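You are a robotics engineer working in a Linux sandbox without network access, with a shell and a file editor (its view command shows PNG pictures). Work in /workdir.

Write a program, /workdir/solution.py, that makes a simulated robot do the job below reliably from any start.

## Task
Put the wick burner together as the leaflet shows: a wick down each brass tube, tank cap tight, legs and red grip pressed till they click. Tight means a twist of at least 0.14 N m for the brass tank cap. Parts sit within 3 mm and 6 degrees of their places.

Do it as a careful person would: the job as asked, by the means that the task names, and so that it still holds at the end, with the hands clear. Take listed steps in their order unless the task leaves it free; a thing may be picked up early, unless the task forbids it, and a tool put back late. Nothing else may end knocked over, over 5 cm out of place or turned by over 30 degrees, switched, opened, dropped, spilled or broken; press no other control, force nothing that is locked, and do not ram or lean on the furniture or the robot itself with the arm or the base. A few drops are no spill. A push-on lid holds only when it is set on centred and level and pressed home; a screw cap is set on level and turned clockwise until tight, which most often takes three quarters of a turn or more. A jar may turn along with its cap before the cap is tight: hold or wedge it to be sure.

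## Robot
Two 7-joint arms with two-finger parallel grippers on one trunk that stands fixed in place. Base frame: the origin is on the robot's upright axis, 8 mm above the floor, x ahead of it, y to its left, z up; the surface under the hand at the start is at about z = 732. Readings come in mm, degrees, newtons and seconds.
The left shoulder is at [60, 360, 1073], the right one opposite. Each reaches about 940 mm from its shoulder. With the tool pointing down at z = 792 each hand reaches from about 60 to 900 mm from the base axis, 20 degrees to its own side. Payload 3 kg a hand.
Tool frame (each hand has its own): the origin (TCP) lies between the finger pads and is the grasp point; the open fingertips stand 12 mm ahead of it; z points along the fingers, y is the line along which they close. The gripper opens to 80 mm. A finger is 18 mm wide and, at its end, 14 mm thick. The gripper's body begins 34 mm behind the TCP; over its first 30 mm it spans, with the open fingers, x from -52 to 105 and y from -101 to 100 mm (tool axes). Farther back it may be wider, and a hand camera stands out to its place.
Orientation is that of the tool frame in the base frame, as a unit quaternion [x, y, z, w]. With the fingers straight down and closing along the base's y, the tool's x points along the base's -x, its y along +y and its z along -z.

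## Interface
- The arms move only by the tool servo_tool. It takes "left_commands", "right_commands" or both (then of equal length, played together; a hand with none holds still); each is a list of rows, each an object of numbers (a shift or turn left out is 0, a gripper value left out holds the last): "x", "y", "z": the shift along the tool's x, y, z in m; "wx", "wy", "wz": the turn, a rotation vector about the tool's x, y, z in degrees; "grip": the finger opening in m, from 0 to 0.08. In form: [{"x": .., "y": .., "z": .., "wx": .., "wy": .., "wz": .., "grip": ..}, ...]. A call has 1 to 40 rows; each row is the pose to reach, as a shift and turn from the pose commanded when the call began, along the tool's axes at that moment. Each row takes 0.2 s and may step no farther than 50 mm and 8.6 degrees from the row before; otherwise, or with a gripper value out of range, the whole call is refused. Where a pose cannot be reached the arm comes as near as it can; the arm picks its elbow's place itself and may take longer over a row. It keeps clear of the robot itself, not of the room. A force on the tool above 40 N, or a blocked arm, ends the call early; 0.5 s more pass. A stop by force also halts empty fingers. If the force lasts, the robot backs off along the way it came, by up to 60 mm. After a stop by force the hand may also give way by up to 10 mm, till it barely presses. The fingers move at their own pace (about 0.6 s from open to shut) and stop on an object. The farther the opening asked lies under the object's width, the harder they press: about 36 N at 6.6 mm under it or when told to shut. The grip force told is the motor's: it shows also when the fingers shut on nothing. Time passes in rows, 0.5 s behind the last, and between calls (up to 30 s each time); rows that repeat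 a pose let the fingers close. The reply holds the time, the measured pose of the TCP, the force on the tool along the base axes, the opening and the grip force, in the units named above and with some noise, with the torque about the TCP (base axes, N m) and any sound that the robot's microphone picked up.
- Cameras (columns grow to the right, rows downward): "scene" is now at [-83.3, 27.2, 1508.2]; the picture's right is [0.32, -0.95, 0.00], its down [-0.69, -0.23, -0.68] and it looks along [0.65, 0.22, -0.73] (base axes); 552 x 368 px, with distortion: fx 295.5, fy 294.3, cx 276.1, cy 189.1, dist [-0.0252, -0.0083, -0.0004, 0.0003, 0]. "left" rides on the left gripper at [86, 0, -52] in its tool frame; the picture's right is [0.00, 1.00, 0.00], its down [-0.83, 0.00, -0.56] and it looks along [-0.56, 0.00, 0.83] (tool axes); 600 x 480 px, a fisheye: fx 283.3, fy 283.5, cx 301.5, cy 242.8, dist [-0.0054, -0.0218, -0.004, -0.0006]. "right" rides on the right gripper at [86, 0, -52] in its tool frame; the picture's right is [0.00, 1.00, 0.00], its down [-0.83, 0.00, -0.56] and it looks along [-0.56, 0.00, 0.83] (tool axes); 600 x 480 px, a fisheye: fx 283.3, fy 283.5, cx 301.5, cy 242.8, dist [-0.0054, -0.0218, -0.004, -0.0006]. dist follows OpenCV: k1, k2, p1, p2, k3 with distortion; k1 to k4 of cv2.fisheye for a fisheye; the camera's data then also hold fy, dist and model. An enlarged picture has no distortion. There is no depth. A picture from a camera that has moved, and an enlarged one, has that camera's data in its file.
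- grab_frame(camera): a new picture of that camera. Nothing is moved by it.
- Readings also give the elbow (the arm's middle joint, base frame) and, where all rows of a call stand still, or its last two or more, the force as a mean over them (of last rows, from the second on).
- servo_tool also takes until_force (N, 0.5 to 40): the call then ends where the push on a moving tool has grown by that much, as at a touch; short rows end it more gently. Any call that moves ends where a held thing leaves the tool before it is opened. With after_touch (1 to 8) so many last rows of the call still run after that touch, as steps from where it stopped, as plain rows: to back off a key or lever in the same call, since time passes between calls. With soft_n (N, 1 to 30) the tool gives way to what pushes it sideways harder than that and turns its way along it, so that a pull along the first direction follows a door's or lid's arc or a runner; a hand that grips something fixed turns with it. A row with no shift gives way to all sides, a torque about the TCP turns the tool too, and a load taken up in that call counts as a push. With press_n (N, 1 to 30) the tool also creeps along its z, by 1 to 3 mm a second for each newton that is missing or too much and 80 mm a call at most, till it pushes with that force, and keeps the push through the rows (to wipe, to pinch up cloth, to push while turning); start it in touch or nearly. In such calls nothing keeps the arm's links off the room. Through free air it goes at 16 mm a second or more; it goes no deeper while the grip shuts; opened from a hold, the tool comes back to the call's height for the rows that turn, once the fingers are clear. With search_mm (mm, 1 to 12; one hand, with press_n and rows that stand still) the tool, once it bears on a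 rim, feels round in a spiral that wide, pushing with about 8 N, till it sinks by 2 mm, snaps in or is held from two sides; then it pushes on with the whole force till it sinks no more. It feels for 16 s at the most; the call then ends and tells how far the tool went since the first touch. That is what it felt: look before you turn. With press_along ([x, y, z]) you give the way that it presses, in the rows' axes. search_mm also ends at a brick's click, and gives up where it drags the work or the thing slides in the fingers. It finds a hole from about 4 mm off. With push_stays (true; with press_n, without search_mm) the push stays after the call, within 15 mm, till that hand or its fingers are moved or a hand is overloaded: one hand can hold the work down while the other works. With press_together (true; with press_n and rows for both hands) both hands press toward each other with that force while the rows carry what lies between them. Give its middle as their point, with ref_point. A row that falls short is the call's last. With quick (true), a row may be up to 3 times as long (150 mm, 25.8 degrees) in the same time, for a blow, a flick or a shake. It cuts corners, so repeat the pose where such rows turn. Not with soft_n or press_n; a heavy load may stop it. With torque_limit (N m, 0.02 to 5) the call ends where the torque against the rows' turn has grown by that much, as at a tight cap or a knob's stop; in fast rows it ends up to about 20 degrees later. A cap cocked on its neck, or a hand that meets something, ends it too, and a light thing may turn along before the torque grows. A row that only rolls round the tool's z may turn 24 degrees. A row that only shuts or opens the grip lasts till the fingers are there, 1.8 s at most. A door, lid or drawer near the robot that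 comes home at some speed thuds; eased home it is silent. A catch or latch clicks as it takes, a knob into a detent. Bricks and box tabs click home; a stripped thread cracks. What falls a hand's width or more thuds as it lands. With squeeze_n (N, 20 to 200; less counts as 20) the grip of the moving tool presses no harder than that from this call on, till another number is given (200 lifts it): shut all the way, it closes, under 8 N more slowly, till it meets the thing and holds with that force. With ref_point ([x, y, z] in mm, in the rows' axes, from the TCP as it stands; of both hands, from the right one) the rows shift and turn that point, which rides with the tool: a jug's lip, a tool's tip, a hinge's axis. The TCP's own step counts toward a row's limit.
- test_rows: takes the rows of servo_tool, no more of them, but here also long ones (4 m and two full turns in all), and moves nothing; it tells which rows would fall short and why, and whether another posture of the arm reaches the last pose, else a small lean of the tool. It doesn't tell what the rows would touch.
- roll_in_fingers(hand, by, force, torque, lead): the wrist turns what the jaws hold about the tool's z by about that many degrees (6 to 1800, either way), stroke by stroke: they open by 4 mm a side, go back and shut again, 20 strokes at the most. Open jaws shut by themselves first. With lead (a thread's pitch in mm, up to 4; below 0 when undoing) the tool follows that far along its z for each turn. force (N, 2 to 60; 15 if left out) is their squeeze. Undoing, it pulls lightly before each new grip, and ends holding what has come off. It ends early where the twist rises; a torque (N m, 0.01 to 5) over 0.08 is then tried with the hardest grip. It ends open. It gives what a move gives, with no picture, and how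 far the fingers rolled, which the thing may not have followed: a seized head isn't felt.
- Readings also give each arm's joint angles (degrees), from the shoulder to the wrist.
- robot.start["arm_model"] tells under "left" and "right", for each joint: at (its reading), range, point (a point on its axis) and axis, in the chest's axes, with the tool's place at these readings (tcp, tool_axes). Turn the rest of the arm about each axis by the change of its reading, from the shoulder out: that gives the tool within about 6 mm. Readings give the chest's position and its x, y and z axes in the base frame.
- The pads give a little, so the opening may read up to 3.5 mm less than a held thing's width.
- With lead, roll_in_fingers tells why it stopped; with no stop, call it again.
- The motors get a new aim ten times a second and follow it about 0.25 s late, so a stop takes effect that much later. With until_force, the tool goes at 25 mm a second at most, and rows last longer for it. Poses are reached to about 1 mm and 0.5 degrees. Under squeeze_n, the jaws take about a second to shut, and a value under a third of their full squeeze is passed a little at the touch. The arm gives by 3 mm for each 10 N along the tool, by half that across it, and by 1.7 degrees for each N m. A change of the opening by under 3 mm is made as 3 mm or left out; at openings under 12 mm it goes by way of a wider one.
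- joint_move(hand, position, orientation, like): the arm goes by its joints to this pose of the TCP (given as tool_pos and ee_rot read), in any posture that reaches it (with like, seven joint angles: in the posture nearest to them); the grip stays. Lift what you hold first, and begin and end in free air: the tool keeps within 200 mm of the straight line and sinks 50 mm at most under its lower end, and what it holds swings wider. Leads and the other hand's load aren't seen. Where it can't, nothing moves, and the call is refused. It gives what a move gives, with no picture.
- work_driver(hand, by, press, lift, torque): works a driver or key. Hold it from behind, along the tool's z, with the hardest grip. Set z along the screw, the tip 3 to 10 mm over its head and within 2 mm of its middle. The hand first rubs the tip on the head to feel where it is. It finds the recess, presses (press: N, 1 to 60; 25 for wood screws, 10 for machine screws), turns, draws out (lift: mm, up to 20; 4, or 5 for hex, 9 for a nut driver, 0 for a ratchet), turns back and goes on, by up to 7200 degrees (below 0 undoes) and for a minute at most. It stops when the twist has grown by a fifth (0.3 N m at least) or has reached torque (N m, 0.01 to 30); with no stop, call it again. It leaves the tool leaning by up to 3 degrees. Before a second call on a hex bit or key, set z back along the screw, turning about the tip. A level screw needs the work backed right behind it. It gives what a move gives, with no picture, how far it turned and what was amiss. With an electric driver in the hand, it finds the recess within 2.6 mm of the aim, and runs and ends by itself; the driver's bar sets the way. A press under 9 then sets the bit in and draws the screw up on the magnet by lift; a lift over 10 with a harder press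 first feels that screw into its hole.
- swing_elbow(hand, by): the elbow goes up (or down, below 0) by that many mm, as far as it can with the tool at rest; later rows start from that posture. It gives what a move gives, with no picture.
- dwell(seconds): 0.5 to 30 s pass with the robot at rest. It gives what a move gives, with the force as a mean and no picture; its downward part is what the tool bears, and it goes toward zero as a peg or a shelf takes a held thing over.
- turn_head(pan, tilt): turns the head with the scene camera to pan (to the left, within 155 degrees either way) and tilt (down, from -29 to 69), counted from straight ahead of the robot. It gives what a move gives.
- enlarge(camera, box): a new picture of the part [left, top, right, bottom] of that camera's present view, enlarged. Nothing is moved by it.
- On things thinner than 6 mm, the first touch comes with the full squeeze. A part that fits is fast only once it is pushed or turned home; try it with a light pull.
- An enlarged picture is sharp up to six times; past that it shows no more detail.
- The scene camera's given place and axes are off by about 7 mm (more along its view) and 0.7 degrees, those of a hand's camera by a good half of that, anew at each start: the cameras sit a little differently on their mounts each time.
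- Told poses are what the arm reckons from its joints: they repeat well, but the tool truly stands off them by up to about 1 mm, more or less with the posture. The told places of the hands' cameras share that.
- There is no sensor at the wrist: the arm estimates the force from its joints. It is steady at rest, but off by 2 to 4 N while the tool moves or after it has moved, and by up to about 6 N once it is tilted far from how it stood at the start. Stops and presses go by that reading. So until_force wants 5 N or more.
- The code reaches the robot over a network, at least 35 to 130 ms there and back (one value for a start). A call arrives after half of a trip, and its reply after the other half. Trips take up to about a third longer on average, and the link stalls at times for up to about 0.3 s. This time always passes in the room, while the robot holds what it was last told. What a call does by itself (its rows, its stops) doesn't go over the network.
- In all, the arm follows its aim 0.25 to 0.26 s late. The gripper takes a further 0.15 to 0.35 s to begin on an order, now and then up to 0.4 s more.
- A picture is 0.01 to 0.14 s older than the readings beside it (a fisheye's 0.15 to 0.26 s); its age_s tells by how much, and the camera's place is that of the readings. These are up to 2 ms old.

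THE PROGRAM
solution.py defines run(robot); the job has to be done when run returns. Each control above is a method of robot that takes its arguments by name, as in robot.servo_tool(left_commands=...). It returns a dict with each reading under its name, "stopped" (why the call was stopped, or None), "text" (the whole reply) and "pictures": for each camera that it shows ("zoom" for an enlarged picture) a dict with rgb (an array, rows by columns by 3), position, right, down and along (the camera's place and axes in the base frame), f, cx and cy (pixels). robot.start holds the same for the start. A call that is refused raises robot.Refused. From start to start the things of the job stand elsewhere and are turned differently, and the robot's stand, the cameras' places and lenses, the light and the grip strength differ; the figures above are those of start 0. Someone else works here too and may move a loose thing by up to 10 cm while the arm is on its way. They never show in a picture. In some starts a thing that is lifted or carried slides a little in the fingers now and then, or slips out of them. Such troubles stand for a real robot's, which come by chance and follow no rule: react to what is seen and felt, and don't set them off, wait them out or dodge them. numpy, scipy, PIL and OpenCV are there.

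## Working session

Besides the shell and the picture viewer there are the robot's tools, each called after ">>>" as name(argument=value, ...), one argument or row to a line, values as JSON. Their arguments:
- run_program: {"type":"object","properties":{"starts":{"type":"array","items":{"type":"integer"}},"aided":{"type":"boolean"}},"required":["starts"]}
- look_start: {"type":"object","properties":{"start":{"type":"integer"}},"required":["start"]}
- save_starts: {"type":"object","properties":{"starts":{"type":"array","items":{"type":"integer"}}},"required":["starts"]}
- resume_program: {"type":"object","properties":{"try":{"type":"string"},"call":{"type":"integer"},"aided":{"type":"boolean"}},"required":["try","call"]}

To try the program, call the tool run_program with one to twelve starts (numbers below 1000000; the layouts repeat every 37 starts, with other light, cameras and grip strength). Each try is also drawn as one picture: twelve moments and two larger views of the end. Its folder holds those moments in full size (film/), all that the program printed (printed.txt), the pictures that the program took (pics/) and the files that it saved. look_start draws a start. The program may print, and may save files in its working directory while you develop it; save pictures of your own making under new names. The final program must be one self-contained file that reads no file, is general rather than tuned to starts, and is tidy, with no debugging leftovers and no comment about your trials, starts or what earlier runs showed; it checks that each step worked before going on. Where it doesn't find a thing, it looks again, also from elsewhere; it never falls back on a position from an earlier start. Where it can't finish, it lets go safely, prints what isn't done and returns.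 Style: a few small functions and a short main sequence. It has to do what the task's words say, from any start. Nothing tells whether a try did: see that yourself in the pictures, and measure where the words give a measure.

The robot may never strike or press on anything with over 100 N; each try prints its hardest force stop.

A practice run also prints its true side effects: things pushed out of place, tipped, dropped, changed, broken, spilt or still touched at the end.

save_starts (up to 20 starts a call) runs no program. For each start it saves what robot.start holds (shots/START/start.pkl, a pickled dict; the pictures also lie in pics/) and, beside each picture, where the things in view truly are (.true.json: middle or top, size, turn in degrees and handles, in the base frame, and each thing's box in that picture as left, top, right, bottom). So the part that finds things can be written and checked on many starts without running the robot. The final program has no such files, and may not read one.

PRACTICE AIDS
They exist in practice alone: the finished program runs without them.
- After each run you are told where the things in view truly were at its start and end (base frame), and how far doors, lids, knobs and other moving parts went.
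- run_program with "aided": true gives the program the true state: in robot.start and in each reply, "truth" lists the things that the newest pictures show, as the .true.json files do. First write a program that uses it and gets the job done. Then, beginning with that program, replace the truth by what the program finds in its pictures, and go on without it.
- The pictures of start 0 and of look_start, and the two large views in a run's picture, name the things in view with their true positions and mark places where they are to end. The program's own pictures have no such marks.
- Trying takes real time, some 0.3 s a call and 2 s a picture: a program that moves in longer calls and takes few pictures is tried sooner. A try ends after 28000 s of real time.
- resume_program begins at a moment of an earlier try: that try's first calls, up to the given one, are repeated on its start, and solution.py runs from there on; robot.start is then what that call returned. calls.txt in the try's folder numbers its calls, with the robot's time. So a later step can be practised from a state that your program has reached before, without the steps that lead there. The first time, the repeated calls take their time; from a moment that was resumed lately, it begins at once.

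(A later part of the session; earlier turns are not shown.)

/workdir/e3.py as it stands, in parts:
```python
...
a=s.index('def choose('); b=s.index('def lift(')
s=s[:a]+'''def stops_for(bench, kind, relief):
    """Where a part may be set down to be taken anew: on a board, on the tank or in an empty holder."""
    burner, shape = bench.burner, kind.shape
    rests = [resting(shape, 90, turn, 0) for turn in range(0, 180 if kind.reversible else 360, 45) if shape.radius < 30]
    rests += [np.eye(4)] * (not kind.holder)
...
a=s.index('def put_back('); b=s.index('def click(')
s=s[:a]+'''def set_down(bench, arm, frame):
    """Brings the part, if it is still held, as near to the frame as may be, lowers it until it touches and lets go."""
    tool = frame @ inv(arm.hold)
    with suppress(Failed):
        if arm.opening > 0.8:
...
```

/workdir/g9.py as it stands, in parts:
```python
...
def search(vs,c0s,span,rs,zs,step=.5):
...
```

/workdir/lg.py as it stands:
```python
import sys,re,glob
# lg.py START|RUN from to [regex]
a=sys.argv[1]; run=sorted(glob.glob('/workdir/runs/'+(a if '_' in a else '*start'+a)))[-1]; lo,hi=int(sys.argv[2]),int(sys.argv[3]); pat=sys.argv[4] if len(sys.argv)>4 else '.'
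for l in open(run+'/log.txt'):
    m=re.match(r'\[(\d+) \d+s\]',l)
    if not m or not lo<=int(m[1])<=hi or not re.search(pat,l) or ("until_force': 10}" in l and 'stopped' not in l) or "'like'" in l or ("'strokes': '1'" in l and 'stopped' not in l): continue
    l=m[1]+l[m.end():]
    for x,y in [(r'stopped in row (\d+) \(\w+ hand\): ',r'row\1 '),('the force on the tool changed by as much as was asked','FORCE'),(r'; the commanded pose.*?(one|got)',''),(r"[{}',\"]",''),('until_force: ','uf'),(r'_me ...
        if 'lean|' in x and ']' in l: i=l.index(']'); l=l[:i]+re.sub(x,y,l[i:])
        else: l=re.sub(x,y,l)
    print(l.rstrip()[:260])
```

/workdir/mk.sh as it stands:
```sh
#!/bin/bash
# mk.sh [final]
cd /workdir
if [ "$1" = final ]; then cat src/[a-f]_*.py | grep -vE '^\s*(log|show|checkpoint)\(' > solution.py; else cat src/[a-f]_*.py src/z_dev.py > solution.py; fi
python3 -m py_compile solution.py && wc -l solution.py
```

View /workdir/v/a.png

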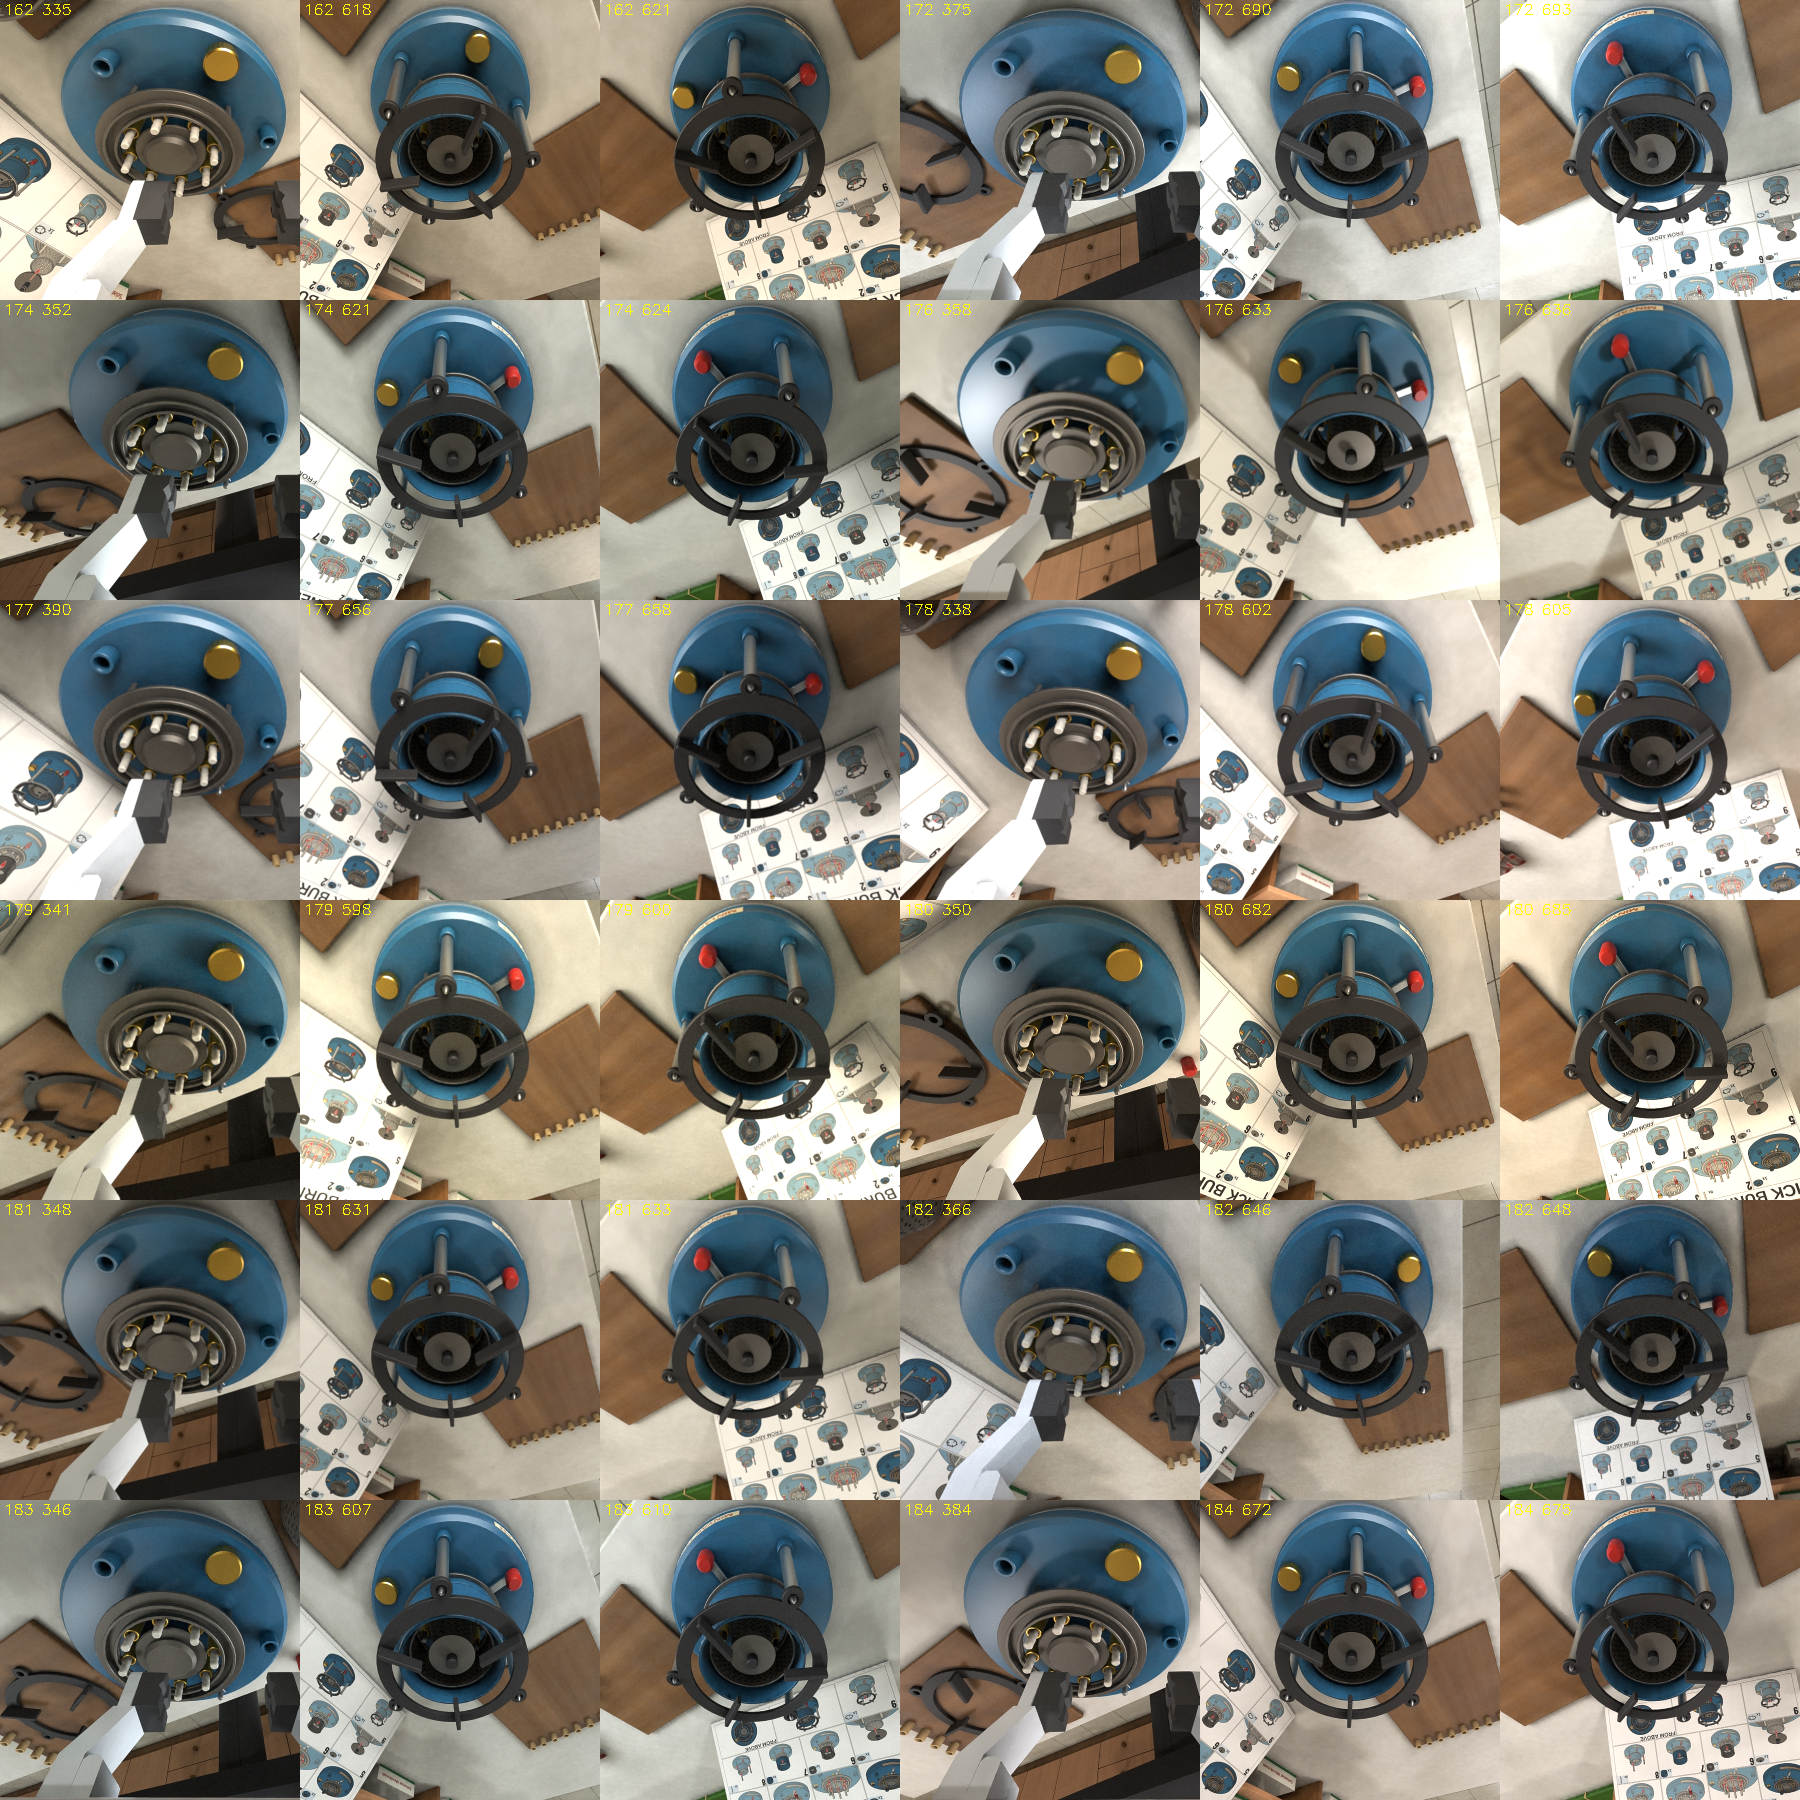

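```bash
cd /workdir && grep -h "'stopped'" runs/02[2-9]_*/log.txt runs/030_*/log.txt | sed "s/.*'stopped': '//; s/[0-9.]\+/N/g" | cut -c1-110 | sort | uniq -c | sort -rn | head; grep -n "'stopped'" runs/02[2-9]_*/log.txt runs/030_*/log.txt | grep -v -E "as much as was asked|twist at the wrist|left the tool" | cut -c1-330 | head -8; python3 - <<'E'
for s in (182,183):
    L=[l.split() for l in open(f'runs/031_start{s}/calls.txt')]
    print(s,[(int(b[0]),round(float(b[1])-float(a[1]),1)) for a,b in zip(L,L[1:]) if 'roll' in b[3]])
E
```

```text
     72 the twist at the wrist rose to the torque asked for', 'fingers rolled': 'N', 'strokes': 'N'}
     33 [N Ns]    r tN {'until_force': N} [N, -N, N] F [N, -N, N] op N N {'stopped': "stopped in row N (right hand): t
     26 [N Ns]    r tN {'until_force': N} [N, -N, N] F [N, N, N] op N N {'stopped': "stopped in row N (right hand): th
     23 [N Ns]    r tN {'until_force': N} [N, -N, N] F [-N, -N, N] op N N {'stopped': "stopped in row N (right hand): 
     20 [N Ns]    r tN {'until_force': N} [N, -N, N] F [-N, N, N] op N N {'stopped': "stopped in row N (right hand): t
     12 [N Ns]    r tN {'until_force': N} [N, -N, N] F [N, N, -N] op N N {'stopped': "stopped in row N (right hand): t
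     11 [N Ns]    r tN {'until_force': N} [N, -N, N] F [-N, N, -N] op N N {'stopped': "stopped in row N (right hand): 
     10 [N Ns]    r tN {'until_force': N} [N, -N, N] F [N, -N, -N] op N N {'stopped': "stopped in row N (right hand): 
      6 [N Ns]    l tN {'until_force': N} [N, N, N] F [-N, -N, -N] op N N {'stopped': "stopped in row N (left hand): t
      5 [N Ns]    r tN {'until_force': N} [N, N, N] F [N, N, N] op N N {'stopped': "stopped in row N (right hand): the
runs/022_start64/log.txt:372:[313 897s]    l t469 {'press_n': 8, 'search_mm': 4} [737.3, -185.5, 846.8] F [0.9, -1.2, 3.7] op 6.4 23.2 {'stopped': 'stopped in row 14 (left hand): it sank and bears again, or is held from two sides; the commanded pose is now the measured one', 'the left tool went since the first touch': '[-0.6, 0.
runs/022_start95/log.txt:387:[590 2022s]    r t1321 {'press_n': 28} [832.0, -301.0, 891.3] F [-5.5, -1.0, 3.3] op 13.6 20.0 {'stopped': 'stopped in row 9 (right hand): the force on the tool passed its limit at 40 N (the readings are from after the stop); the commanded pose is now the measured one', 'heard': 'snap'}
runs/029_start33/log.txt:156:[249 780s]    r t592 {'press_n': 8, 'search_mm': 4} [672.4, -228.5, 855.7] F [1.2, 0.6, -0.8] op 5.9 27.8 {'stopped': 'stopped in row 15 (right hand): it sank and bears again, or is held from two sides; the commanded pose is now the measured one', 'the right tool went since the first touch': '[0.7, -
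runs/029_start33/log.txt:254:[386 1278s]    r t948 {'press_n': 8, 'search_mm': 4} [660.2, -224.4, 855.0] F [-1.0, 0.0, -0.2] op 5.9 31.5 {'stopped': 'stopped in row 15 (right hand): it sank and bears again, or is held from two sides; the commanded pose is now the measured one', 'the right tool went since the first touch': '[-5.5
runs/029_start33/log.txt:284:[439 1434s]    r t1060 {'press_n': 8, 'search_mm': 4} [673.6, -235.8, 855.3] F [0.7, 2.2, -1.2] op 5.9 30.9 {'stopped': 'stopped in row 15 (right hand): it sank and bears again, or is held from two sides; the commanded pose is now the measured one', 'the right tool went since the first touch': '[4.5,
runs/029_start33/log.txt:291:[445 1470s]    r t1082 {'press_n': 8, 'search_mm': 4} [662.3, -229.9, 838.1] F [-0.2, -1.1, 1.8] op 5.9 30.3 {'stopped': 'stopped in row 15 (right hand): it sank and bears again, or is held from two sides; the commanded pose is now the measured one', 'the right tool went since the first touch': '[-4.
182 [(307, 6.8), (309, 7.0), (311, 7.0), (313, 7.0), (315, 7.1), (317, 6.7), (322, 6.8), (324, 7.0), (326, 7.1), (328, 7.0), (330, 7.0), (332, 7.0), (337, 6.7), (339, 7.1), (341, 7.6), (343, 14.2), (348, 13.7), (353, 16.9), (358, 13.4), (363, 13.9), (368, 13.7)]
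183 [(304, 6.8), (306, 6.7), (308, 7.0), (310, 6.7), (312, 7.0), (314, 6.7), (319, 6.7), (321, 7.3), (323, 7.0), (325, 7.1), (327, 7.0), (329, 7.0), (334, 6.8), (336, 7.0), (338, 15.9), (343, 14.4), (348, 12.7)]
```

```bash
cd /workdir && ./mk.sh
```

```text
1294 solution.py
```

>>> run_program(
  starts=[182,183,185,186,187,188,189,191,194,197,203,204],
)

```text
start 182: the program ran to its end; ended at 1440 s after 628 calls; force stops 0; side effects: none; picture: runs/032_start182/film.png
truly, at the start (base frame, mm): wick burner tank middle [689.0, -43.0, 783.0], turned 175.0 degrees; cotton wick middle [572.0, 374.0, 774.0], turned 0.0 degrees; cotton wick middle [602.0, 374.0, 774.0], turned 0.0 degrees; cotton wick middle [632.0, 374.0, 774.0], turned 0.0 degrees; cotton wick middle [662.0, 374.0, 774.0], turned 0.0 degrees; cotton wick middle [692.0, 374.0, 774.0], turned 0.0 degrees; cotton wick middle [722.0, 374.0, 774.0], turned 0.0 degrees; cotton wick middle [752.0, 374.0, 774.0], turned 0.0 degrees; cotton wick middle [782.0, 374.0, 774.0], turned 0.0 degrees; small pierced sleeve middle [611.0, -350.0, 781.0], turned 180.0 degrees; large pierced sleeve middle [732.0, -261.0, 781.0], turned 180.0 degrees; burner jacket middle [755.0, -421.0, 793.0], turned 20.0 degrees; flame spreader middle [607.0, -275.0, 763.0], turned 180.0 degrees; pan ring middle [634.0, 220.0, 761.0], turned -95.0 degrees; burner leg middle [575.0, -465.0, 827.0], turned 180.0 degrees; burner leg middle [625.0, -465.0, 827.0], turned 180.0 degrees
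truly, at the end (base frame, mm): wick burner tank middle [689.0, -41.0, 783.0], turned 175.0 degrees; cotton wick middle [668.0, -80.0, 812.0], turned -35.0 degrees; cotton wick middle [709.0, -3.0, 812.0], turned -25.0 degrees; cotton wick middle [727.0, -61.0, 812.0], turned -55.0 degrees; cotton wick middle [701.0, -82.0, 812.0], turned -26.0 degrees; cotton wick middle [729.0, -29.0, 812.0], turned -56.0 degrees; cotton wick middle [648.0, -54.0, 812.0], turned -35.0 degrees; cotton wick middle [677.0, -1.0, 812.0], turned -35.0 degrees; small pierced sleeve middle [689.0, -41.0, 851.0], turned -106.0 degrees; large pierced sleeve middle [689.0, -41.0, 851.0], turned -168.0 degrees; burner jacket middle [688.0, -40.0, 863.0], turned 49.0 degrees; flame spreader middle [690.0, -41.0, 890.0], turned 163.0 degrees; pan ring middle [697.0, -38.0, 927.0], turned -65.0 degrees; burner leg middle [780.0, 0.0, 858.0], turned -94.0 degrees; burner leg middle [679.0, -141.0, 858.0], turned -114.0 degrees; burner leg middle [607.0, 17.0, 858.0], turned -174.0 degrees
The burner is assembled.

start 183: the program ran to its end; ended at 1369 s after 613 calls; force stops 1, the hardest at 40 N; side effects: none; picture: runs/032_start183/film.png
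truly, at the start (base frame, mm): wick burner tank middle [721.0, -233.0, 785.0], turned -87.0 degrees; cotton wick middle [550.0, 185.0, 776.0], turned 5.0 degrees; cotton wick middle [580.0, 188.0, 776.0], turned 5.0 degrees; cotton wick middle [610.0, 190.0, 776.0], turned 5.0 degrees; cotton wick middle [639.0, 192.0, 776.0], turned 5.0 degrees; cotton wick middle [669.0, 195.0, 776.0], turned 5.0 degrees; cotton wick middle [699.0, 197.0, 776.0], turned 5.0 degrees; cotton wick middle [729.0, 200.0, 776.0], turned 5.0 degrees; cotton wick middle [759.0, 202.0, 776.0], turned 5.0 degrees; small pierced sleeve middle [597.0, -558.0, 783.0], turned 176.0 degrees; large pierced sleeve middle [761.0, -441.0, 783.0], turned -177.0 degrees; burner jacket middle [768.0, -590.0, 795.0], turned -177.0 degrees; flame spreader middle [637.0, -463.0, 765.0], turned -177.0 degrees; pan ring middle [655.0, 34.0, 763.0], turned -98.0 degrees; burner leg middle [618.0, -655.0, 829.0], turned -177.0 degrees; burner leg middle [668.0, -652.0, 829.0], turned -177.0 degrees
truly, at the end (base frame, mm): wick burner tank middle [722.0, -235.0, 785.0], turned -88.0 degrees; cotton wick middle [762.0, -251.0, 814.0], turned -51.0 degrees; cotton wick middle [739.0, -274.0, 814.0], turned -38.0 degrees; cotton wick middle [761.0, -218.0, 814.0], turned -33.0 degrees; cotton wick middle [706.0, -275.0, 814.0], turned -33.0 degrees; cotton wick middle [682.0, -253.0, 814.0], turned -44.0 degrees; cotton wick middle [736.0, -195.0, 814.0], turned -24.0 degrees; cotton wick middle [704.0, -196.0, 814.0], turned -33.0 degrees; cotton wick middle [681.0, -219.0, 814.0], turned -12.0 degrees; small pierced sleeve middle [722.0, -235.0, 853.0], turned -142.0 degrees; large pierced sleeve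 middle [722.0, -235.0, 853.0], turned -147.0 degrees; burner jacket middle [723.0, -236.0, 865.0], turned -158.0 degrees; flame spreader middle [723.0, -235.0, 892.0], turned -135.0 degrees; pan ring middle [717.0, -243.0, 929.0], turned 151.0 degrees; burner leg middle [822.0, -232.0, 860.0], turned -94.0 degrees; burner leg middle [674.0, -323.0, 860.0], turned -115.0 degrees
The burner is assembled.

start 185: the program ran to its end; ended at 1473 s after 641 calls; force stops 0; side effects: none; picture: runs/032_start185/film.png
truly, at the start (base frame, mm): wick burner tank middle [593.0, 255.0, 791.0], turned -50.0 degrees; cotton wick middle [282.0, 533.0, 782.0], turned 37.0 degrees; cotton wick middle [306.0, 552.0, 782.0], turned 37.0 degrees; cotton wick middle [329.0, 570.0, 782.0], turned 37.0 degrees; cotton wick middle [353.0, 588.0, 782.0], turned 37.0 degrees; cotton wick middle [377.0, 606.0, 782.0], turned 37.0 degrees; cotton wick middle [401.0, 624.0, 782.0], turned 37.0 degrees; cotton wick middle [425.0, 643.0, 782.0], turned 37.0 degrees; cotton wick middle [449.0, 661.0, 782.0], turned 37.0 degrees; small pierced sleeve middle [754.0, -27.0, 789.0], turned -143.0 degrees; large pierced sleeve middle [794.0, 117.0, 789.0], turned -143.0 degrees; burner jacket middle [894.0, -9.0, 801.0], turned -153.0 degrees; flame spreader middle [704.0, 29.0, 770.0], turned -143.0 degrees; pan ring middle [462.0, 496.0, 769.0], turned -65.0 degrees; burner leg middle [796.0, -140.0, 834.0], turned -143.0 degrees; burner leg middle [835.0, -110.0, 834.0], turned -143.0 degrees
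truly, at the end (base frame, mm): wick burner tank middle [594.0, 253.0, 791.0], turned -51.0 degrees; cotton wick middle [606.0, 212.0, 820.0], turned -14.0 degrees; cotton wick middle [573.0, 216.0, 820.0], turned -24.0 degrees; cotton wick middle [581.0, 295.0, 820.0], turned -13.0 degrees; cotton wick middle [552.0, 241.0, 820.0], turned -13.0 degrees; cotton wick middle [556.0, 274.0, 820.0], turned -13.0 degrees; cotton wick middle [614.0, 290.0, 820.0], turned -13.0 degrees; cotton wick middle [635.0, 265.0, 820.0], turned -14.0 degrees; cotton wick middle [631.0, 233.0, 820.0], turned -12.0 degrees; small pierced sleeve middle [593.0, 253.0, 859.0], turned -129.0 degrees; large pierced sleeve middle [594.0, 253.0, 859.0], turned -116.0 degrees; burner jacket middle [593.0, 253.0, 871.0], turned 174.0 degrees; flame spreader middle [594.0, 253.0, 897.0], turned -164.0 degrees; pan ring middle [601.0, 259.0, 935.0], turned -51.0 degrees; burner leg middle [500.0, 289.0, 866.0], turned -115.0 degrees; burner leg middle [609.0, 154.0, 866.0], turned -105.0 degrees
440 the large sleeve is not where it should be
The burner is assembled.

start 186: the program ran to its end; ended at 1344 s after 626 calls; force stops 0; side effects: none; picture: runs/032_start186/film.png
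truly, at the start (base frame, mm): wick burner tank middle [691.0, -229.0, 785.0], turned -89.0 degrees; cotton wick middle [551.0, 186.0, 776.0], turned 1.0 degrees; cotton wick middle [581.0, 187.0, 776.0], turned 1.0 degrees; cotton wick middle [611.0, 187.0, 776.0], turned 1.0 degrees; cotton wick middle [641.0, 188.0, 776.0], turned 1.0 degrees; cotton wick middle [671.0, 188.0, 776.0], turned 1.0 degrees; cotton wick middle [701.0, 189.0, 776.0], turned 1.0 degrees; cotton wick middle [731.0, 189.0, 776.0], turned 1.0 degrees; cotton wick middle [761.0, 190.0, 776.0], turned 1.0 degrees; small pierced sleeve middle [578.0, -562.0, 783.0], turned 83.0 degrees; large pierced sleeve middle [716.0, -453.0, 783.0], turned -179.0 degrees; burner jacket middle [717.0, -603.0, 795.0], turned -179.0 degrees; flame spreader middle [592.0, -470.0, 764.0], turned -179.0 degrees; pan ring middle [659.0, 22.0, 763.0], turned -179.0 degrees; burner leg middle [565.0, -661.0, 828.0], turned -179.0 degrees; burner leg middle [615.0, -660.0, 828.0], turned -179.0 degrees
truly, at the end (base frame, mm): wick burner tank middle [691.0, -232.0, 785.0], turned -90.0 degrees; cotton wick middle [731.0, -249.0, 814.0], turned -57.0 degrees; cotton wick middle [708.0, -272.0, 814.0], turned -37.0 degrees; cotton wick middle [730.0, -216.0, 814.0], turned -26.0 degrees; cotton wick middle [675.0, -272.0, 814.0], turned -26.0 degrees; cotton wick middle [708.0, -192.0, 814.0], turned -36.0 degrees; cotton wick middle [651.0, -249.0, 814.0], turned -57.0 degrees; cotton wick middle [675.0, -193.0, 814.0], turned -43.0 degrees; cotton wick middle [652.0, -215.0, 814.0], turned -41.0 degrees; small pierced sleeve middle [691.0, -233.0, 853.0], turned 128.0 degrees; large pierced sleeve middle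 [692.0, -232.0, 853.0], turned -178.0 degrees; burner jacket middle [691.0, -233.0, 865.0], turned -148.0 degrees; flame spreader middle [691.0, -233.0, 891.0], turned -159.0 degrees; pan ring middle [686.0, -241.0, 929.0], turned 150.0 degrees; burner leg middle [791.0, -232.0, 859.0], turned -96.0 degrees; burner leg middle [641.0, -319.0, 859.0], turned -116.0 degrees
The burner is assembled.

start 187: the program ran to its end; ended at 1338 s after 600 calls; force stops 0; side effects: none; picture: runs/032_start187/film.png
truly, at the start (base frame, mm): wick burner tank middle [740.0, -202.0, 778.0], turned -177.0 degrees; cotton wick middle [591.0, 218.0, 769.0], turned -1.0 degrees; cotton wick middle [621.0, 218.0, 769.0], turned -1.0 degrees; cotton wick middle [651.0, 217.0, 769.0], turned -1.0 degrees; cotton wick middle [681.0, 217.0, 769.0], turned -1.0 degrees; cotton wick middle [711.0, 217.0, 769.0], turned -1.0 degrees; cotton wick middle [741.0, 216.0, 769.0], turned -1.0 degrees; cotton wick middle [771.0, 216.0, 769.0], turned -1.0 degrees; cotton wick middle [801.0, 215.0, 769.0], turned -1.0 degrees; small pierced sleeve middle [539.0, -554.0, 772.0], turned -15.0 degrees; large pierced sleeve middle [738.0, -426.0, 776.0], turned 179.0 degrees; burner jacket middle [734.0, -576.0, 788.0], turned 179.0 degrees; flame spreader middle [613.0, -439.0, 758.0], turned 179.0 degrees; pan ring middle [763.0, 97.0, 756.0], turned -179.0 degrees; burner leg middle [580.0, -629.0, 822.0], turned 179.0 degrees; burner leg middle [630.0, -629.0, 822.0], turned 179.0 degrees
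truly, at the end (base frame, mm): wick burner tank middle [740.0, -201.0, 778.0], turned -178.0 degrees; cotton wick middle [780.0, -217.0, 807.0], turned -39.0 degrees; cotton wick middle [757.0, -240.0, 807.0], turned -37.0 degrees; cotton wick middle [778.0, -184.0, 807.0], turned -29.0 degrees; cotton wick middle [725.0, -241.0, 807.0], turned -17.0 degrees; cotton wick middle [754.0, -161.0, 807.0], turned 1.0 degrees; cotton wick middle [700.0, -219.0, 807.0], turned -11.0 degrees; cotton wick middle [721.0, -163.0, 807.0], turned -19.0 degrees; cotton wick middle [699.0, -186.0, 807.0], turned -14.0 degrees; small pierced sleeve middle [739.0, -202.0, 846.0], turned 1.0 degrees; large pierced sleeve middle [740.0, -201.0, 846.0], turned -151.0 degrees; burner jacket middle [739.0, -202.0, 858.0], turned -159.0 degrees; flame spreader middle [740.0, -201.0, 885.0], turned -158.0 degrees; pan ring middle [732.0, -196.0, 922.0], turned 62.0 degrees; burner leg middle [824.0, -148.0, 853.0], turned -166.0 degrees; burner leg middle [651.0, -155.0, 853.0], turned -157.0 degrees
The burner is assembled.

start 188: the program ran to its end; ended at 1415 s after 613 calls; force stops 0; side effects: none; picture: runs/032_start188/film.png
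truly, at the start (base frame, mm): wick burner tank middle [721.0, -9.0, 791.0], turned -94.0 degrees; cotton wick middle [560.0, 410.0, 782.0], turned 3.0 degrees; cotton wick middle [590.0, 411.0, 782.0], turned 3.0 degrees; cotton wick middle [620.0, 413.0, 782.0], turned 3.0 degrees; cotton wick middle [650.0, 414.0, 782.0], turned 3.0 degrees; cotton wick middle [680.0, 415.0, 782.0], turned 3.0 degrees; cotton wick middle [710.0, 417.0, 782.0], turned 3.0 degrees; cotton wick middle [740.0, 418.0, 782.0], turned 3.0 degrees; cotton wick middle [770.0, 419.0, 782.0], turned 3.0 degrees; small pierced sleeve middle [628.0, -320.0, 789.0], turned -177.0 degrees; large pierced sleeve middle [743.0, -225.0, 789.0], turned -177.0 degrees; burner jacket middle [748.0, -375.0, 801.0], turned -177.0 degrees; flame spreader middle [619.0, -245.0, 770.0], turned -177.0 degrees; pan ring middle [664.0, 277.0, 769.0], turned 1.0 degrees; burner leg middle [598.0, -436.0, 834.0], turned -177.0 degrees; burner leg middle [648.0, -434.0, 834.0], turned -177.0 degrees
truly, at the end (base frame, mm): wick burner tank middle [722.0, -10.0, 791.0], turned -94.0 degrees; cotton wick middle [702.0, -47.0, 820.0], turned -38.0 degrees; cotton wick middle [740.0, 28.0, 820.0], turned -25.0 degrees; cotton wick middle [681.0, -23.0, 820.0], turned -40.0 degrees; cotton wick middle [709.0, 31.0, 820.0], turned -24.0 degrees; cotton wick middle [760.0, -29.0, 820.0], turned -51.0 degrees; cotton wick middle [736.0, -50.0, 820.0], turned -34.0 degrees; cotton wick middle [763.0, 4.0, 820.0], turned -34.0 degrees; cotton wick middle [683.0, 9.0, 820.0], turned -34.0 degrees; small pierced sleeve middle [722.0, -11.0, 859.0], turned -117.0 degrees; large pierced sleeve middle [723.0, -9.0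, 859.0], turned -153.0 degrees; burner jacket middle [722.0, -10.0, 871.0], turned -126.0 degrees; flame spreader middle [723.0, -10.0, 897.0], turned -133.0 degrees; pan ring middle [718.0, -1.0, 935.0], turned 26.0 degrees; burner leg middle [821.0, -17.0, 865.0], turned -91.0 degrees; burner leg middle [665.0, -93.0, 865.0], turned -143.0 degrees
The burner is assembled.

start 189: the program ran to its end; ended at 1469 s after 645 calls; force stops 0; side effects: none; picture: runs/032_start189/film.png
truly, at the start (base frame, mm): wick burner tank middle [704.0, 22.0, 783.0], turned -93.0 degrees; cotton wick middle [572.0, 447.0, 774.0], turned 0.0 degrees; cotton wick middle [602.0, 447.0, 774.0], turned 0.0 degrees; cotton wick middle [632.0, 447.0, 774.0], turned 0.0 degrees; cotton wick middle [662.0, 447.0, 774.0], turned 0.0 degrees; cotton wick middle [692.0, 447.0, 774.0], turned 0.0 degrees; cotton wick middle [722.0, 447.0, 774.0], turned 0.0 degrees; cotton wick middle [752.0, 447.0, 774.0], turned 0.0 degrees; cotton wick middle [782.0, 448.0, 774.0], turned 0.0 degrees; small pierced sleeve middle [610.0, -285.0, 781.0], turned -180.0 degrees; large pierced sleeve middle [730.0, -195.0, 781.0], turned -180.0 degrees; burner jacket middle [728.0, -345.0, 793.0], turned -180.0 degrees; flame spreader middle [605.0, -210.0, 763.0], turned -180.0 degrees; pan ring middle [733.0, 295.0, 761.0], turned 177.0 degrees; burner leg middle [575.0, -400.0, 827.0], turned -180.0 degrees; burner leg middle [625.0, -400.0, 827.0], turned -180.0 degrees
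truly, at the end (base frame, mm): wick burner tank middle [706.0, 21.0, 783.0], turned -93.0 degrees; cotton wick middle [720.0, -19.0, 812.0], turned -30.0 degrees; cotton wick middle [687.0, -17.0, 812.0], turned -41.0 degrees; cotton wick middle [723.0, 60.0, 812.0], turned -32.0 degrees; cotton wick middle [744.0, 3.0, 812.0], turned -46.0 degrees; cotton wick middle [747.0, 36.0, 812.0], turned -31.0 degrees; cotton wick middle [665.0, 7.0, 812.0], turned -39.0 degrees; cotton wick middle [692.0, 62.0, 812.0], turned -30.0 degrees; cotton wick middle [666.0, 40.0, 812.0], turned -26.0 degrees; small pierced sleeve middle [705.0, 22.0, 851.0], turned -113.0 degrees; large pierced sleeve middle [705.0, 22.0, 851.0], turned -161.0 degrees; burner jacket middle [704.0, 21.0, 863.0], turned -131.0 degrees; flame spreader middle [707.0, 23.0, 890.0], turned -135.0 degrees; pan ring middle [700.0, 14.0, 927.0], turned 147.0 degrees; burner leg middle [660.0, 110.0, 858.0], turned 177.0 degrees; burner leg middle [652.0, -63.0, 858.0], turned -143.0 degrees
The burner is assembled.

start 191: the program ran to its end; ended at 1373 s after 645 calls; force stops 0; side effects: none; picture: runs/032_start191/film.png
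truly, at the start (base frame, mm): wick burner tank middle [657.0, -345.0, 782.0], turned -98.0 degrees; cotton wick middle [601.0, 84.0, 773.0], turned -8.0 degrees; cotton wick middle [630.0, 79.0, 773.0], turned -8.0 degrees; cotton wick middle [660.0, 75.0, 773.0], turned -8.0 degrees; cotton wick middle [690.0, 71.0, 773.0], turned -8.0 degrees; cotton wick middle [719.0, 67.0, 773.0], turned -8.0 degrees; cotton wick middle [749.0, 62.0, 773.0], turned -8.0 degrees; cotton wick middle [779.0, 58.0, 773.0], turned -8.0 degrees; cotton wick middle [809.0, 54.0, 773.0], turned -8.0 degrees; small pierced sleeve middle [519.0, -653.0, 780.0], turned 149.0 degrees; large pierced sleeve middle [665.0, -573.0, 780.0], turned 172.0 degrees; burner jacket middle [643.0, -721.0, 792.0], turned 172.0 degrees; flame spreader middle [539.0, -571.0, 762.0], turned 172.0 degrees; pan ring middle [619.0, -89.0, 760.0], turned 86.0 degrees; burner leg middle [484.0, -755.0, 826.0], turned 172.0 degrees; burner leg middle [533.0, -762.0, 826.0], turned 172.0 degrees
truly, at the end (base frame, mm): wick burner tank middle [657.0, -346.0, 782.0], turned -99.0 degrees; cotton wick middle [646.0, -305.0, 811.0], turned -46.0 degrees; cotton wick middle [619.0, -324.0, 811.0], turned -45.0 degrees; cotton wick middle [615.0, -357.0, 811.0], turned -45.0 degrees; cotton wick middle [634.0, -383.0, 811.0], turned -34.0 degrees; cotton wick middle [698.0, -337.0, 811.0], turned -35.0 degrees; cotton wick middle [693.0, -369.0, 811.0], turned -33.0 degrees; cotton wick middle [666.0, -388.0, 811.0], turned -17.0 degrees; cotton wick middle [678.0, -310.0, 811.0], turned -60.0 degrees; small pierced sleeve middle [657.0, -346.0, 850.0], turned -160.0 degrees; large pierced sleeve middle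 [657.0, -347.0, 850.0], turned -164.0 degrees; burner jacket middle [656.0, -346.0, 862.0], turned -164.0 degrees; flame spreader middle [657.0, -346.0, 889.0], turned -166.0 degrees; pan ring middle [653.0, -338.0, 926.0], turned 20.0 degrees; burner leg middle [620.0, -253.0, 857.0], turned -125.0 degrees; burner leg middle [594.0, -424.0, 857.0], turned -115.0 degrees
The burner is assembled.

start 194: the program ran to its end; ended at 1441 s after 661 calls; force stops 0; side effects: none; picture: runs/032_start194/film.png
truly, at the start (base frame, mm): wick burner tank middle [705.0, -309.0, 781.0], turned -88.0 degrees; cotton wick middle [582.0, 115.0, 772.0], turned -3.0 degrees; cotton wick middle [612.0, 114.0, 772.0], turned -3.0 degrees; cotton wick middle [642.0, 112.0, 772.0], turned -3.0 degrees; cotton wick middle [672.0, 111.0, 772.0], turned -3.0 degrees; cotton wick middle [702.0, 109.0, 772.0], turned -3.0 degrees; cotton wick middle [732.0, 108.0, 772.0], turned -3.0 degrees; cotton wick middle [762.0, 106.0, 772.0], turned -3.0 degrees; cotton wick middle [792.0, 105.0, 772.0], turned -3.0 degrees; small pierced sleeve middle [626.0, -625.0, 779.0], turned 180.0 degrees; large pierced sleeve middle [746.0, -535.0, 779.0], turned 180.0 degrees; burner jacket middle [744.0, -685.0, 791.0], turned 180.0 degrees; flame spreader middle [621.0, -550.0, 761.0], turned 180.0 degrees; pan ring middle [679.0, -56.0, 759.0], turned 177.0 degrees; burner leg middle [591.0, -740.0, 825.0], turned 180.0 degrees; burner leg middle [641.0, -740.0, 825.0], turned 180.0 degrees
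truly, at the end (base frame, mm): wick burner tank middle [705.0, -309.0, 781.0], turned -88.0 degrees; cotton wick middle [688.0, -270.0, 810.0], turned -28.0 degrees; cotton wick middle [665.0, -294.0, 810.0], turned -36.0 degrees; cotton wick middle [667.0, -327.0, 810.0], turned -35.0 degrees; cotton wick middle [744.0, -291.0, 810.0], turned -36.0 degrees; cotton wick middle [746.0, -325.0, 810.0], turned -41.0 degrees; cotton wick middle [690.0, -349.0, 810.0], turned -60.0 degrees; cotton wick middle [721.0, -269.0, 810.0], turned -12.0 degrees; cotton wick middle [723.0, -349.0, 810.0], turned -29.0 degrees; small pierced sleeve middle [705.0, -309.0, 849.0], turned -119.0 degrees; large pierced sleeve middle [704.0, -309.0, 849.0], turned -87.0 degrees; burner jacket middle [704.0, -308.0, 861.0], turned -170.0 degrees; flame spreader middle [706.0, -309.0, 888.0], turned -160.0 degrees; pan ring middle [700.0, -317.0, 925.0], turned 152.0 degrees; burner leg middle [653.0, -224.0, 856.0], turned -179.0 degrees; burner leg middle [658.0, -397.0, 856.0], turned -116.0 degrees
The burner is assembled.

start 197: the program ran to its end; ended at 1367 s after 628 calls; force stops 0; side effects: none; picture: runs/032_start197/film.png
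truly, at the start (base frame, mm): wick burner tank middle [722.0, -124.0, 782.0], turned -83.0 degrees; cotton wick middle [515.0, 277.0, 773.0], turned 4.0 degrees; cotton wick middle [545.0, 279.0, 773.0], turned 4.0 degrees; cotton wick middle [575.0, 281.0, 773.0], turned 4.0 degrees; cotton wick middle [605.0, 283.0, 773.0], turned 4.0 degrees; cotton wick middle [635.0, 286.0, 773.0], turned 4.0 degrees; cotton wick middle [665.0, 288.0, 773.0], turned 4.0 degrees; cotton wick middle [695.0, 290.0, 773.0], turned 4.0 degrees; cotton wick middle [725.0, 292.0, 773.0], turned 4.0 degrees; small pierced sleeve middle [590.0, -478.0, 777.0], turned -176.0 degrees; large pierced sleeve middle [762.0, -351.0, 780.0], turned -172.0 degrees; burner jacket middle [782.0, -500.0, 792.0], turned -172.0 degrees; flame spreader middle [615.0, -386.0, 762.0], turned 29.0 degrees; pan ring middle [675.0, 121.0, 760.0], turned -85.0 degrees; burner leg middle [639.0, -577.0, 826.0], turned -172.0 degrees; burner leg middle [688.0, -569.0, 826.0], turned -172.0 degrees
truly, at the end (base frame, mm): wick burner tank middle [722.0, -125.0, 782.0], turned -84.0 degrees; cotton wick middle [764.0, -137.0, 811.0], turned -40.0 degrees; cotton wick middle [742.0, -163.0, 811.0], turned -28.0 degrees; cotton wick middle [760.0, -104.0, 811.0], turned -28.0 degrees; cotton wick middle [710.0, -167.0, 811.0], turned 11.0 degrees; cotton wick middle [735.0, -84.0, 811.0], turned -8.0 degrees; cotton wick middle [685.0, -146.0, 811.0], turned -30.0 degrees; cotton wick middle [681.0, -113.0, 811.0], turned 9.0 degrees; cotton wick middle [702.0, -88.0, 811.0], turned -21.0 degrees; small pierced sleeve middle [722.0, -125.0, 850.0], turned -156.0 degrees; large pierced sleeve middle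 [723.0, -125.0, 850.0], turned -145.0 degrees; burner jacket middle [722.0, -125.0, 862.0], turned -155.0 degrees; flame spreader middle [723.0, -124.0, 889.0], turned 46.0 degrees; pan ring middle [732.0, -124.0, 926.0], turned -83.0 degrees; burner leg middle [822.0, -115.0, 857.0], turned -94.0 degrees; burner leg middle [682.0, -217.0, 857.0], turned -114.0 degrees
The burner is assembled.

start 203: the program ran to its end; ended at 1322 s after 612 calls; force stops 0; side effects: none; picture: runs/032_start203/film.png
truly, at the start (base frame, mm): wick burner tank middle [646.0, -377.0, 775.0], turned -102.0 degrees; cotton wick middle [592.0, 62.0, 766.0], turned -6.0 degrees; cotton wick middle [622.0, 59.0, 766.0], turned -6.0 degrees; cotton wick middle [652.0, 56.0, 766.0], turned -6.0 degrees; cotton wick middle [682.0, 53.0, 766.0], turned -6.0 degrees; cotton wick middle [712.0, 50.0, 766.0], turned -6.0 degrees; cotton wick middle [742.0, 47.0, 766.0], turned -6.0 degrees; cotton wick middle [772.0, 44.0, 766.0], turned -6.0 degrees; cotton wick middle [801.0, 41.0, 766.0], turned -6.0 degrees; small pierced sleeve middle [504.0, -648.0, 773.0], turned 169.0 degrees; large pierced sleeve middle [639.0, -582.0, 773.0], turned 169.0 degrees; burner jacket middle [608.0, -729.0, 785.0], turned 169.0 degrees; flame spreader middle [472.0, -564.0, 755.0], turned -7.0 degrees; pan ring middle [712.0, -108.0, 753.0], turned 64.0 degrees; burner leg middle [447.0, -754.0, 819.0], turned 169.0 degrees; burner leg middle [496.0, -763.0, 819.0], turned 169.0 degrees
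truly, at the end (base frame, mm): wick burner tank middle [645.0, -379.0, 775.0], turned -103.0 degrees; cotton wick middle [639.0, -336.0, 804.0], turned -47.0 degrees; cotton wick middle [621.0, -413.0, 804.0], turned -46.0 degrees; cotton wick middle [603.0, -386.0, 804.0], turned -47.0 degrees; cotton wick middle [611.0, -354.0, 804.0], turned -39.0 degrees; cotton wick middle [670.0, -344.0, 804.0], turned -39.0 degrees; cotton wick middle [652.0, -421.0, 804.0], turned -39.0 degrees; cotton wick middle [680.0, -404.0, 804.0], turned -19.0 degrees; cotton wick middle [687.0, -372.0, 804.0], turned -59.0 degrees; small pierced sleeve middle [646.0, -379.0, 843.0], turned -119.0 degrees; large pierced sleeve middle [646.0, -379.0, 843.0], turned -155.0 degrees; burner jacket middle [646.0, -380.0, 855.0], turned -162.0 degrees; flame spreader middle [646.0, -379.0, 882.0], turned 19.0 degrees; pan ring middle [643.0, -370.0, 919.0], turned 16.0 degrees; burner leg middle [616.0, -283.0, 850.0], turned -136.0 degrees; burner leg middle [577.0, -452.0, 850.0], turned -132.0 degrees
The burner is assembled.

start 204: the program ran to its end; ended at 1457 s after 656 calls; force stops 0; side effects: none; picture: runs/032_start204/film.png
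truly, at the start (base frame, mm): wick burner tank middle [707.0, -70.0, 791.0], turned -79.0 degrees; cotton wick middle [498.0, 330.0, 782.0], turned 11.0 degrees; cotton wick middle [527.0, 336.0, 782.0], turned 11.0 degrees; cotton wick middle [556.0, 342.0, 782.0], turned 11.0 degrees; cotton wick middle [586.0, 348.0, 782.0], turned 11.0 degrees; cotton wick middle [615.0, 354.0, 782.0], turned 11.0 degrees; cotton wick middle [645.0, 360.0, 782.0], turned 11.0 degrees; cotton wick middle [674.0, 366.0, 782.0], turned 11.0 degrees; cotton wick middle [703.0, 372.0, 782.0], turned 11.0 degrees; small pierced sleeve middle [710.0, -381.0, 789.0], turned -166.0 degrees; large pierced sleeve middle [805.0, -266.0, 789.0], turned -166.0 degrees; burner jacket middle [839.0, -412.0, 801.0], turned -166.0 degrees; flame spreader middle [688.0, -310.0, 771.0], turned -166.0 degrees; pan ring middle [633.0, 188.0, 769.0], turned -169.0 degrees; burner leg middle [703.0, -501.0, 835.0], turned -166.0 degrees; burner leg middle [752.0, -489.0, 835.0], turned -166.0 degrees
truly, at the end (base frame, mm): wick burner tank middle [708.0, -73.0, 791.0], turned -80.0 degrees; cotton wick middle [717.0, -31.0, 820.0], turned -20.0 degrees; cotton wick middle [666.0, -63.0, 820.0], turned 67.0 degrees; cotton wick middle [671.0, -95.0, 820.0], turned -30.0 degrees; cotton wick middle [685.0, -37.0, 820.0], turned -23.0 degrees; cotton wick middle [698.0, -114.0, 820.0], turned -4.0 degrees; cotton wick middle [749.0, -83.0, 820.0], turned -7.0 degrees; cotton wick middle [730.0, -109.0, 820.0], turned -20.0 degrees; cotton wick middle [743.0, -50.0, 820.0], turned -20.0 degrees; small pierced sleeve middle [707.0, -73.0, 859.0], turned -96.0 degrees; large pierced sleeve middle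 [708.0, -74.0, 859.0], turned 173.0 degrees; burner jacket middle [707.0, -73.0, 871.0], turned -155.0 degrees; flame spreader middle [708.0, -74.0, 898.0], turned -146.0 degrees; pan ring middle [704.0, -82.0, 935.0], turned 159.0 degrees; burner leg middle [806.0, -56.0, 866.0], turned -96.0 degrees; burner leg middle [673.0, -167.0, 866.0], turned -116.0 degrees
201 stopped in row 4 (left hand): the held thing left the tool; the comman
The burner is assembled.
```

```bash
cd /workdir; grep -n -B1 -A3 "passed its limit" runs/032_*/log.txt | cut -c1-290; python3 - <<'E'
import glob,re,collections,numpy as np
C=collections.defaultdict(list); M=collections.defaultdict(list); H=collections.defaultdict(list); P=collections.defaultdict(list)
for f in sorted(glob.glob('/workdir/runs/032_start*/log.txt')+glob.glob('/workdir/runs/023_start*/log.txt')):
    k=None; roll=''
    for l in open(f):
        m=re.search(r'plan (.*?) cost (\d+)',l)
        if m: k=m[1]; P[k].append(int(m[2]))
        m=re.search(r"CONFIRM (.*?) \[(.*?)\] ([\d.]+) \['([\d.]+)', '([\d.]+)'",l)
        if m: C[m[1]].append((np.linalg.norm(np.array(m[2].split(),float)),float(m[3]),(float(m[4])+float(m[5]))/2))
        m=re.search(r"_measure r(\d+) \[.*'([\d.]+)'\]",l)
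        if m: M[k,m[1]=='122'].append(float(m[2]))
        m=re.search(r"height \[(.*?)\]",l)
        if m: H[k].append(float(m[1].split()[2]))
        if "'by': 60" in l: roll+='T' if 'twist at' in l else '.'
    if '032' in f: print(f.split('/')[3],roll)
for k,v in C.items():
    v=np.array(v); print('%-15s n%3d dist %.1f/%.1f lean %.1f/%.1f agree %.2f/%.2f | part %.2f/%.2f burner %.2f/%.2f | h %.1f/%.1f n%d | cost %d'%(k,len(v),np.median(v[:,0]),v[:,0].max(),np.median(v[:,1]),v[:,1].max(),np.median(v[:,2]),v[:,2].min(),np.median(M[k,False]),min(M[k,False]),np.median(M[k,True]),min(M[k,True]),np.median(H[k]),max(H[k]),len(H[k]),max(P[k])))
E
python3 lg.py 032_start204 196 250 'inspect|seek|SETB|plan|left the' | cut -c1-170
```

```text
runs/032_start183/log.txt-390-[574 1894s] height [ 0.25 -0.47  0.06]
runs/032_start183/log.txt:391:[575 1899s]    r t1286 {'press_n': 28} [675.9, -322.2, 894.8] F [-0.8, 0.1, 1.3] op 13.6 20.8 {'stopped': 'stopped in row 10 (right hand): the force on the tool passed its limit at 40 N (the readings are from after the stop); the commanded pose is now the meas
runs/032_start183/log.txt-392-[582 1920s] o144_measure r122 ['0.48', '0.66'] [ 720.45 -233.8   743.02] lean 0.0 d [-1.6   0.37  1.4 ] rot [0.   0.   0.32]
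runs/032_start183/log.txt-393-[582 1928s] o145_confirm r7 ['0.75', '0.59'] [ 673.84 -322.59  791.78] lean 0.5 
runs/032_start183/log.txt-394-[582 1928s] CONFIRM leg [ 0.1  -0.17  1.16] 0.5 ['0.75', '0.59']
032_start182 ...............TTT
032_start183 ................TTT
032_start185 ...............TTT
032_start186 ...............TTT
032_start187 ..............TTT
032_start188 ...............TTT
032_start189 ...............TTT
032_start191 ..............TTT
032_start194 ..............TTT
032_start197 ..............TTT
032_start203 ..............TTT
032_start204 ...............TTT
wick            n193 dist 1.2/3.9 lean 0.5/1.4 agree 0.75/0.58 | part 0.83/0.72 burner 0.69/0.38 | h 11.1/28.0 n195 | cost 26
red grip        n 24 dist 1.1/3.1 lean 0.3/0.9 agree 0.76/0.70 | part 0.79/0.71 burner 0.64/0.31 | h 1.2/11.9 n25 | cost 54
tank cap        n 24 dist 1.0/3.1 lean 0.3/0.8 agree 0.84/0.73 | part 0.90/0.20 burner 0.67/0.45 | h 7.6/10.3 n25 | cost 41
small sleeve    n 24 dist 1.2/2.3 lean 0.3/0.5 agree 0.79/0.73 | part 0.83/0.16 burner 0.70/0.49 | h 0.8/1.1 n24 | cost 17
flame spreader  n 24 dist 1.2/2.5 lean 0.5/0.9 agree 0.76/0.71 | part 0.84/0.62 burner 0.68/0.31 | h 0.2/1.3 n24 | cost 16
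large sleeve    n 24 dist 1.1/2.0 lean 0.2/0.4 agree 0.82/0.79 | part 0.84/0.12 burner 0.65/0.53 | h 0.9/2.0 n24 | cost 21
jacket          n 24 dist 1.0/2.8 lean 0.2/0.6 agree 0.80/0.73 | part 0.77/0.10 burner 0.67/0.51 | h -0.1/1.0 n24 | cost 36
leg             n 72 dist 1.2/2.7 lean 0.1/0.5 agree 0.72/0.65 | part 0.79/0.71 burner 0.65/0.11 | h 1.1/2.1 n72 | cost 33
pan ring        n 24 dist 1.1/2.8 lean 0.2/0.8 agree 0.65/0.58 | part 0.71/0.62 burner 0.56/0.48 | h -0.3/4.6 n24 | cost 20
200 l t438 [526.8 336.4 880.9] F [2.0 -0.2 -0.3] op 0.0 17.9 stopped: row4 the held thing left the tool
201 SETBACK row4 the held thing left the tool
215 o048_inspect r3 [0.59 0.69] [526.3 336.4 758.9] lean 0.1
215 plan wick cost 15 hop 4+1 left w7 weak0 tilts [0 0]
243 plan wick cost 16 hop 4+2 left w7 weak0 tilts [0 0]
```

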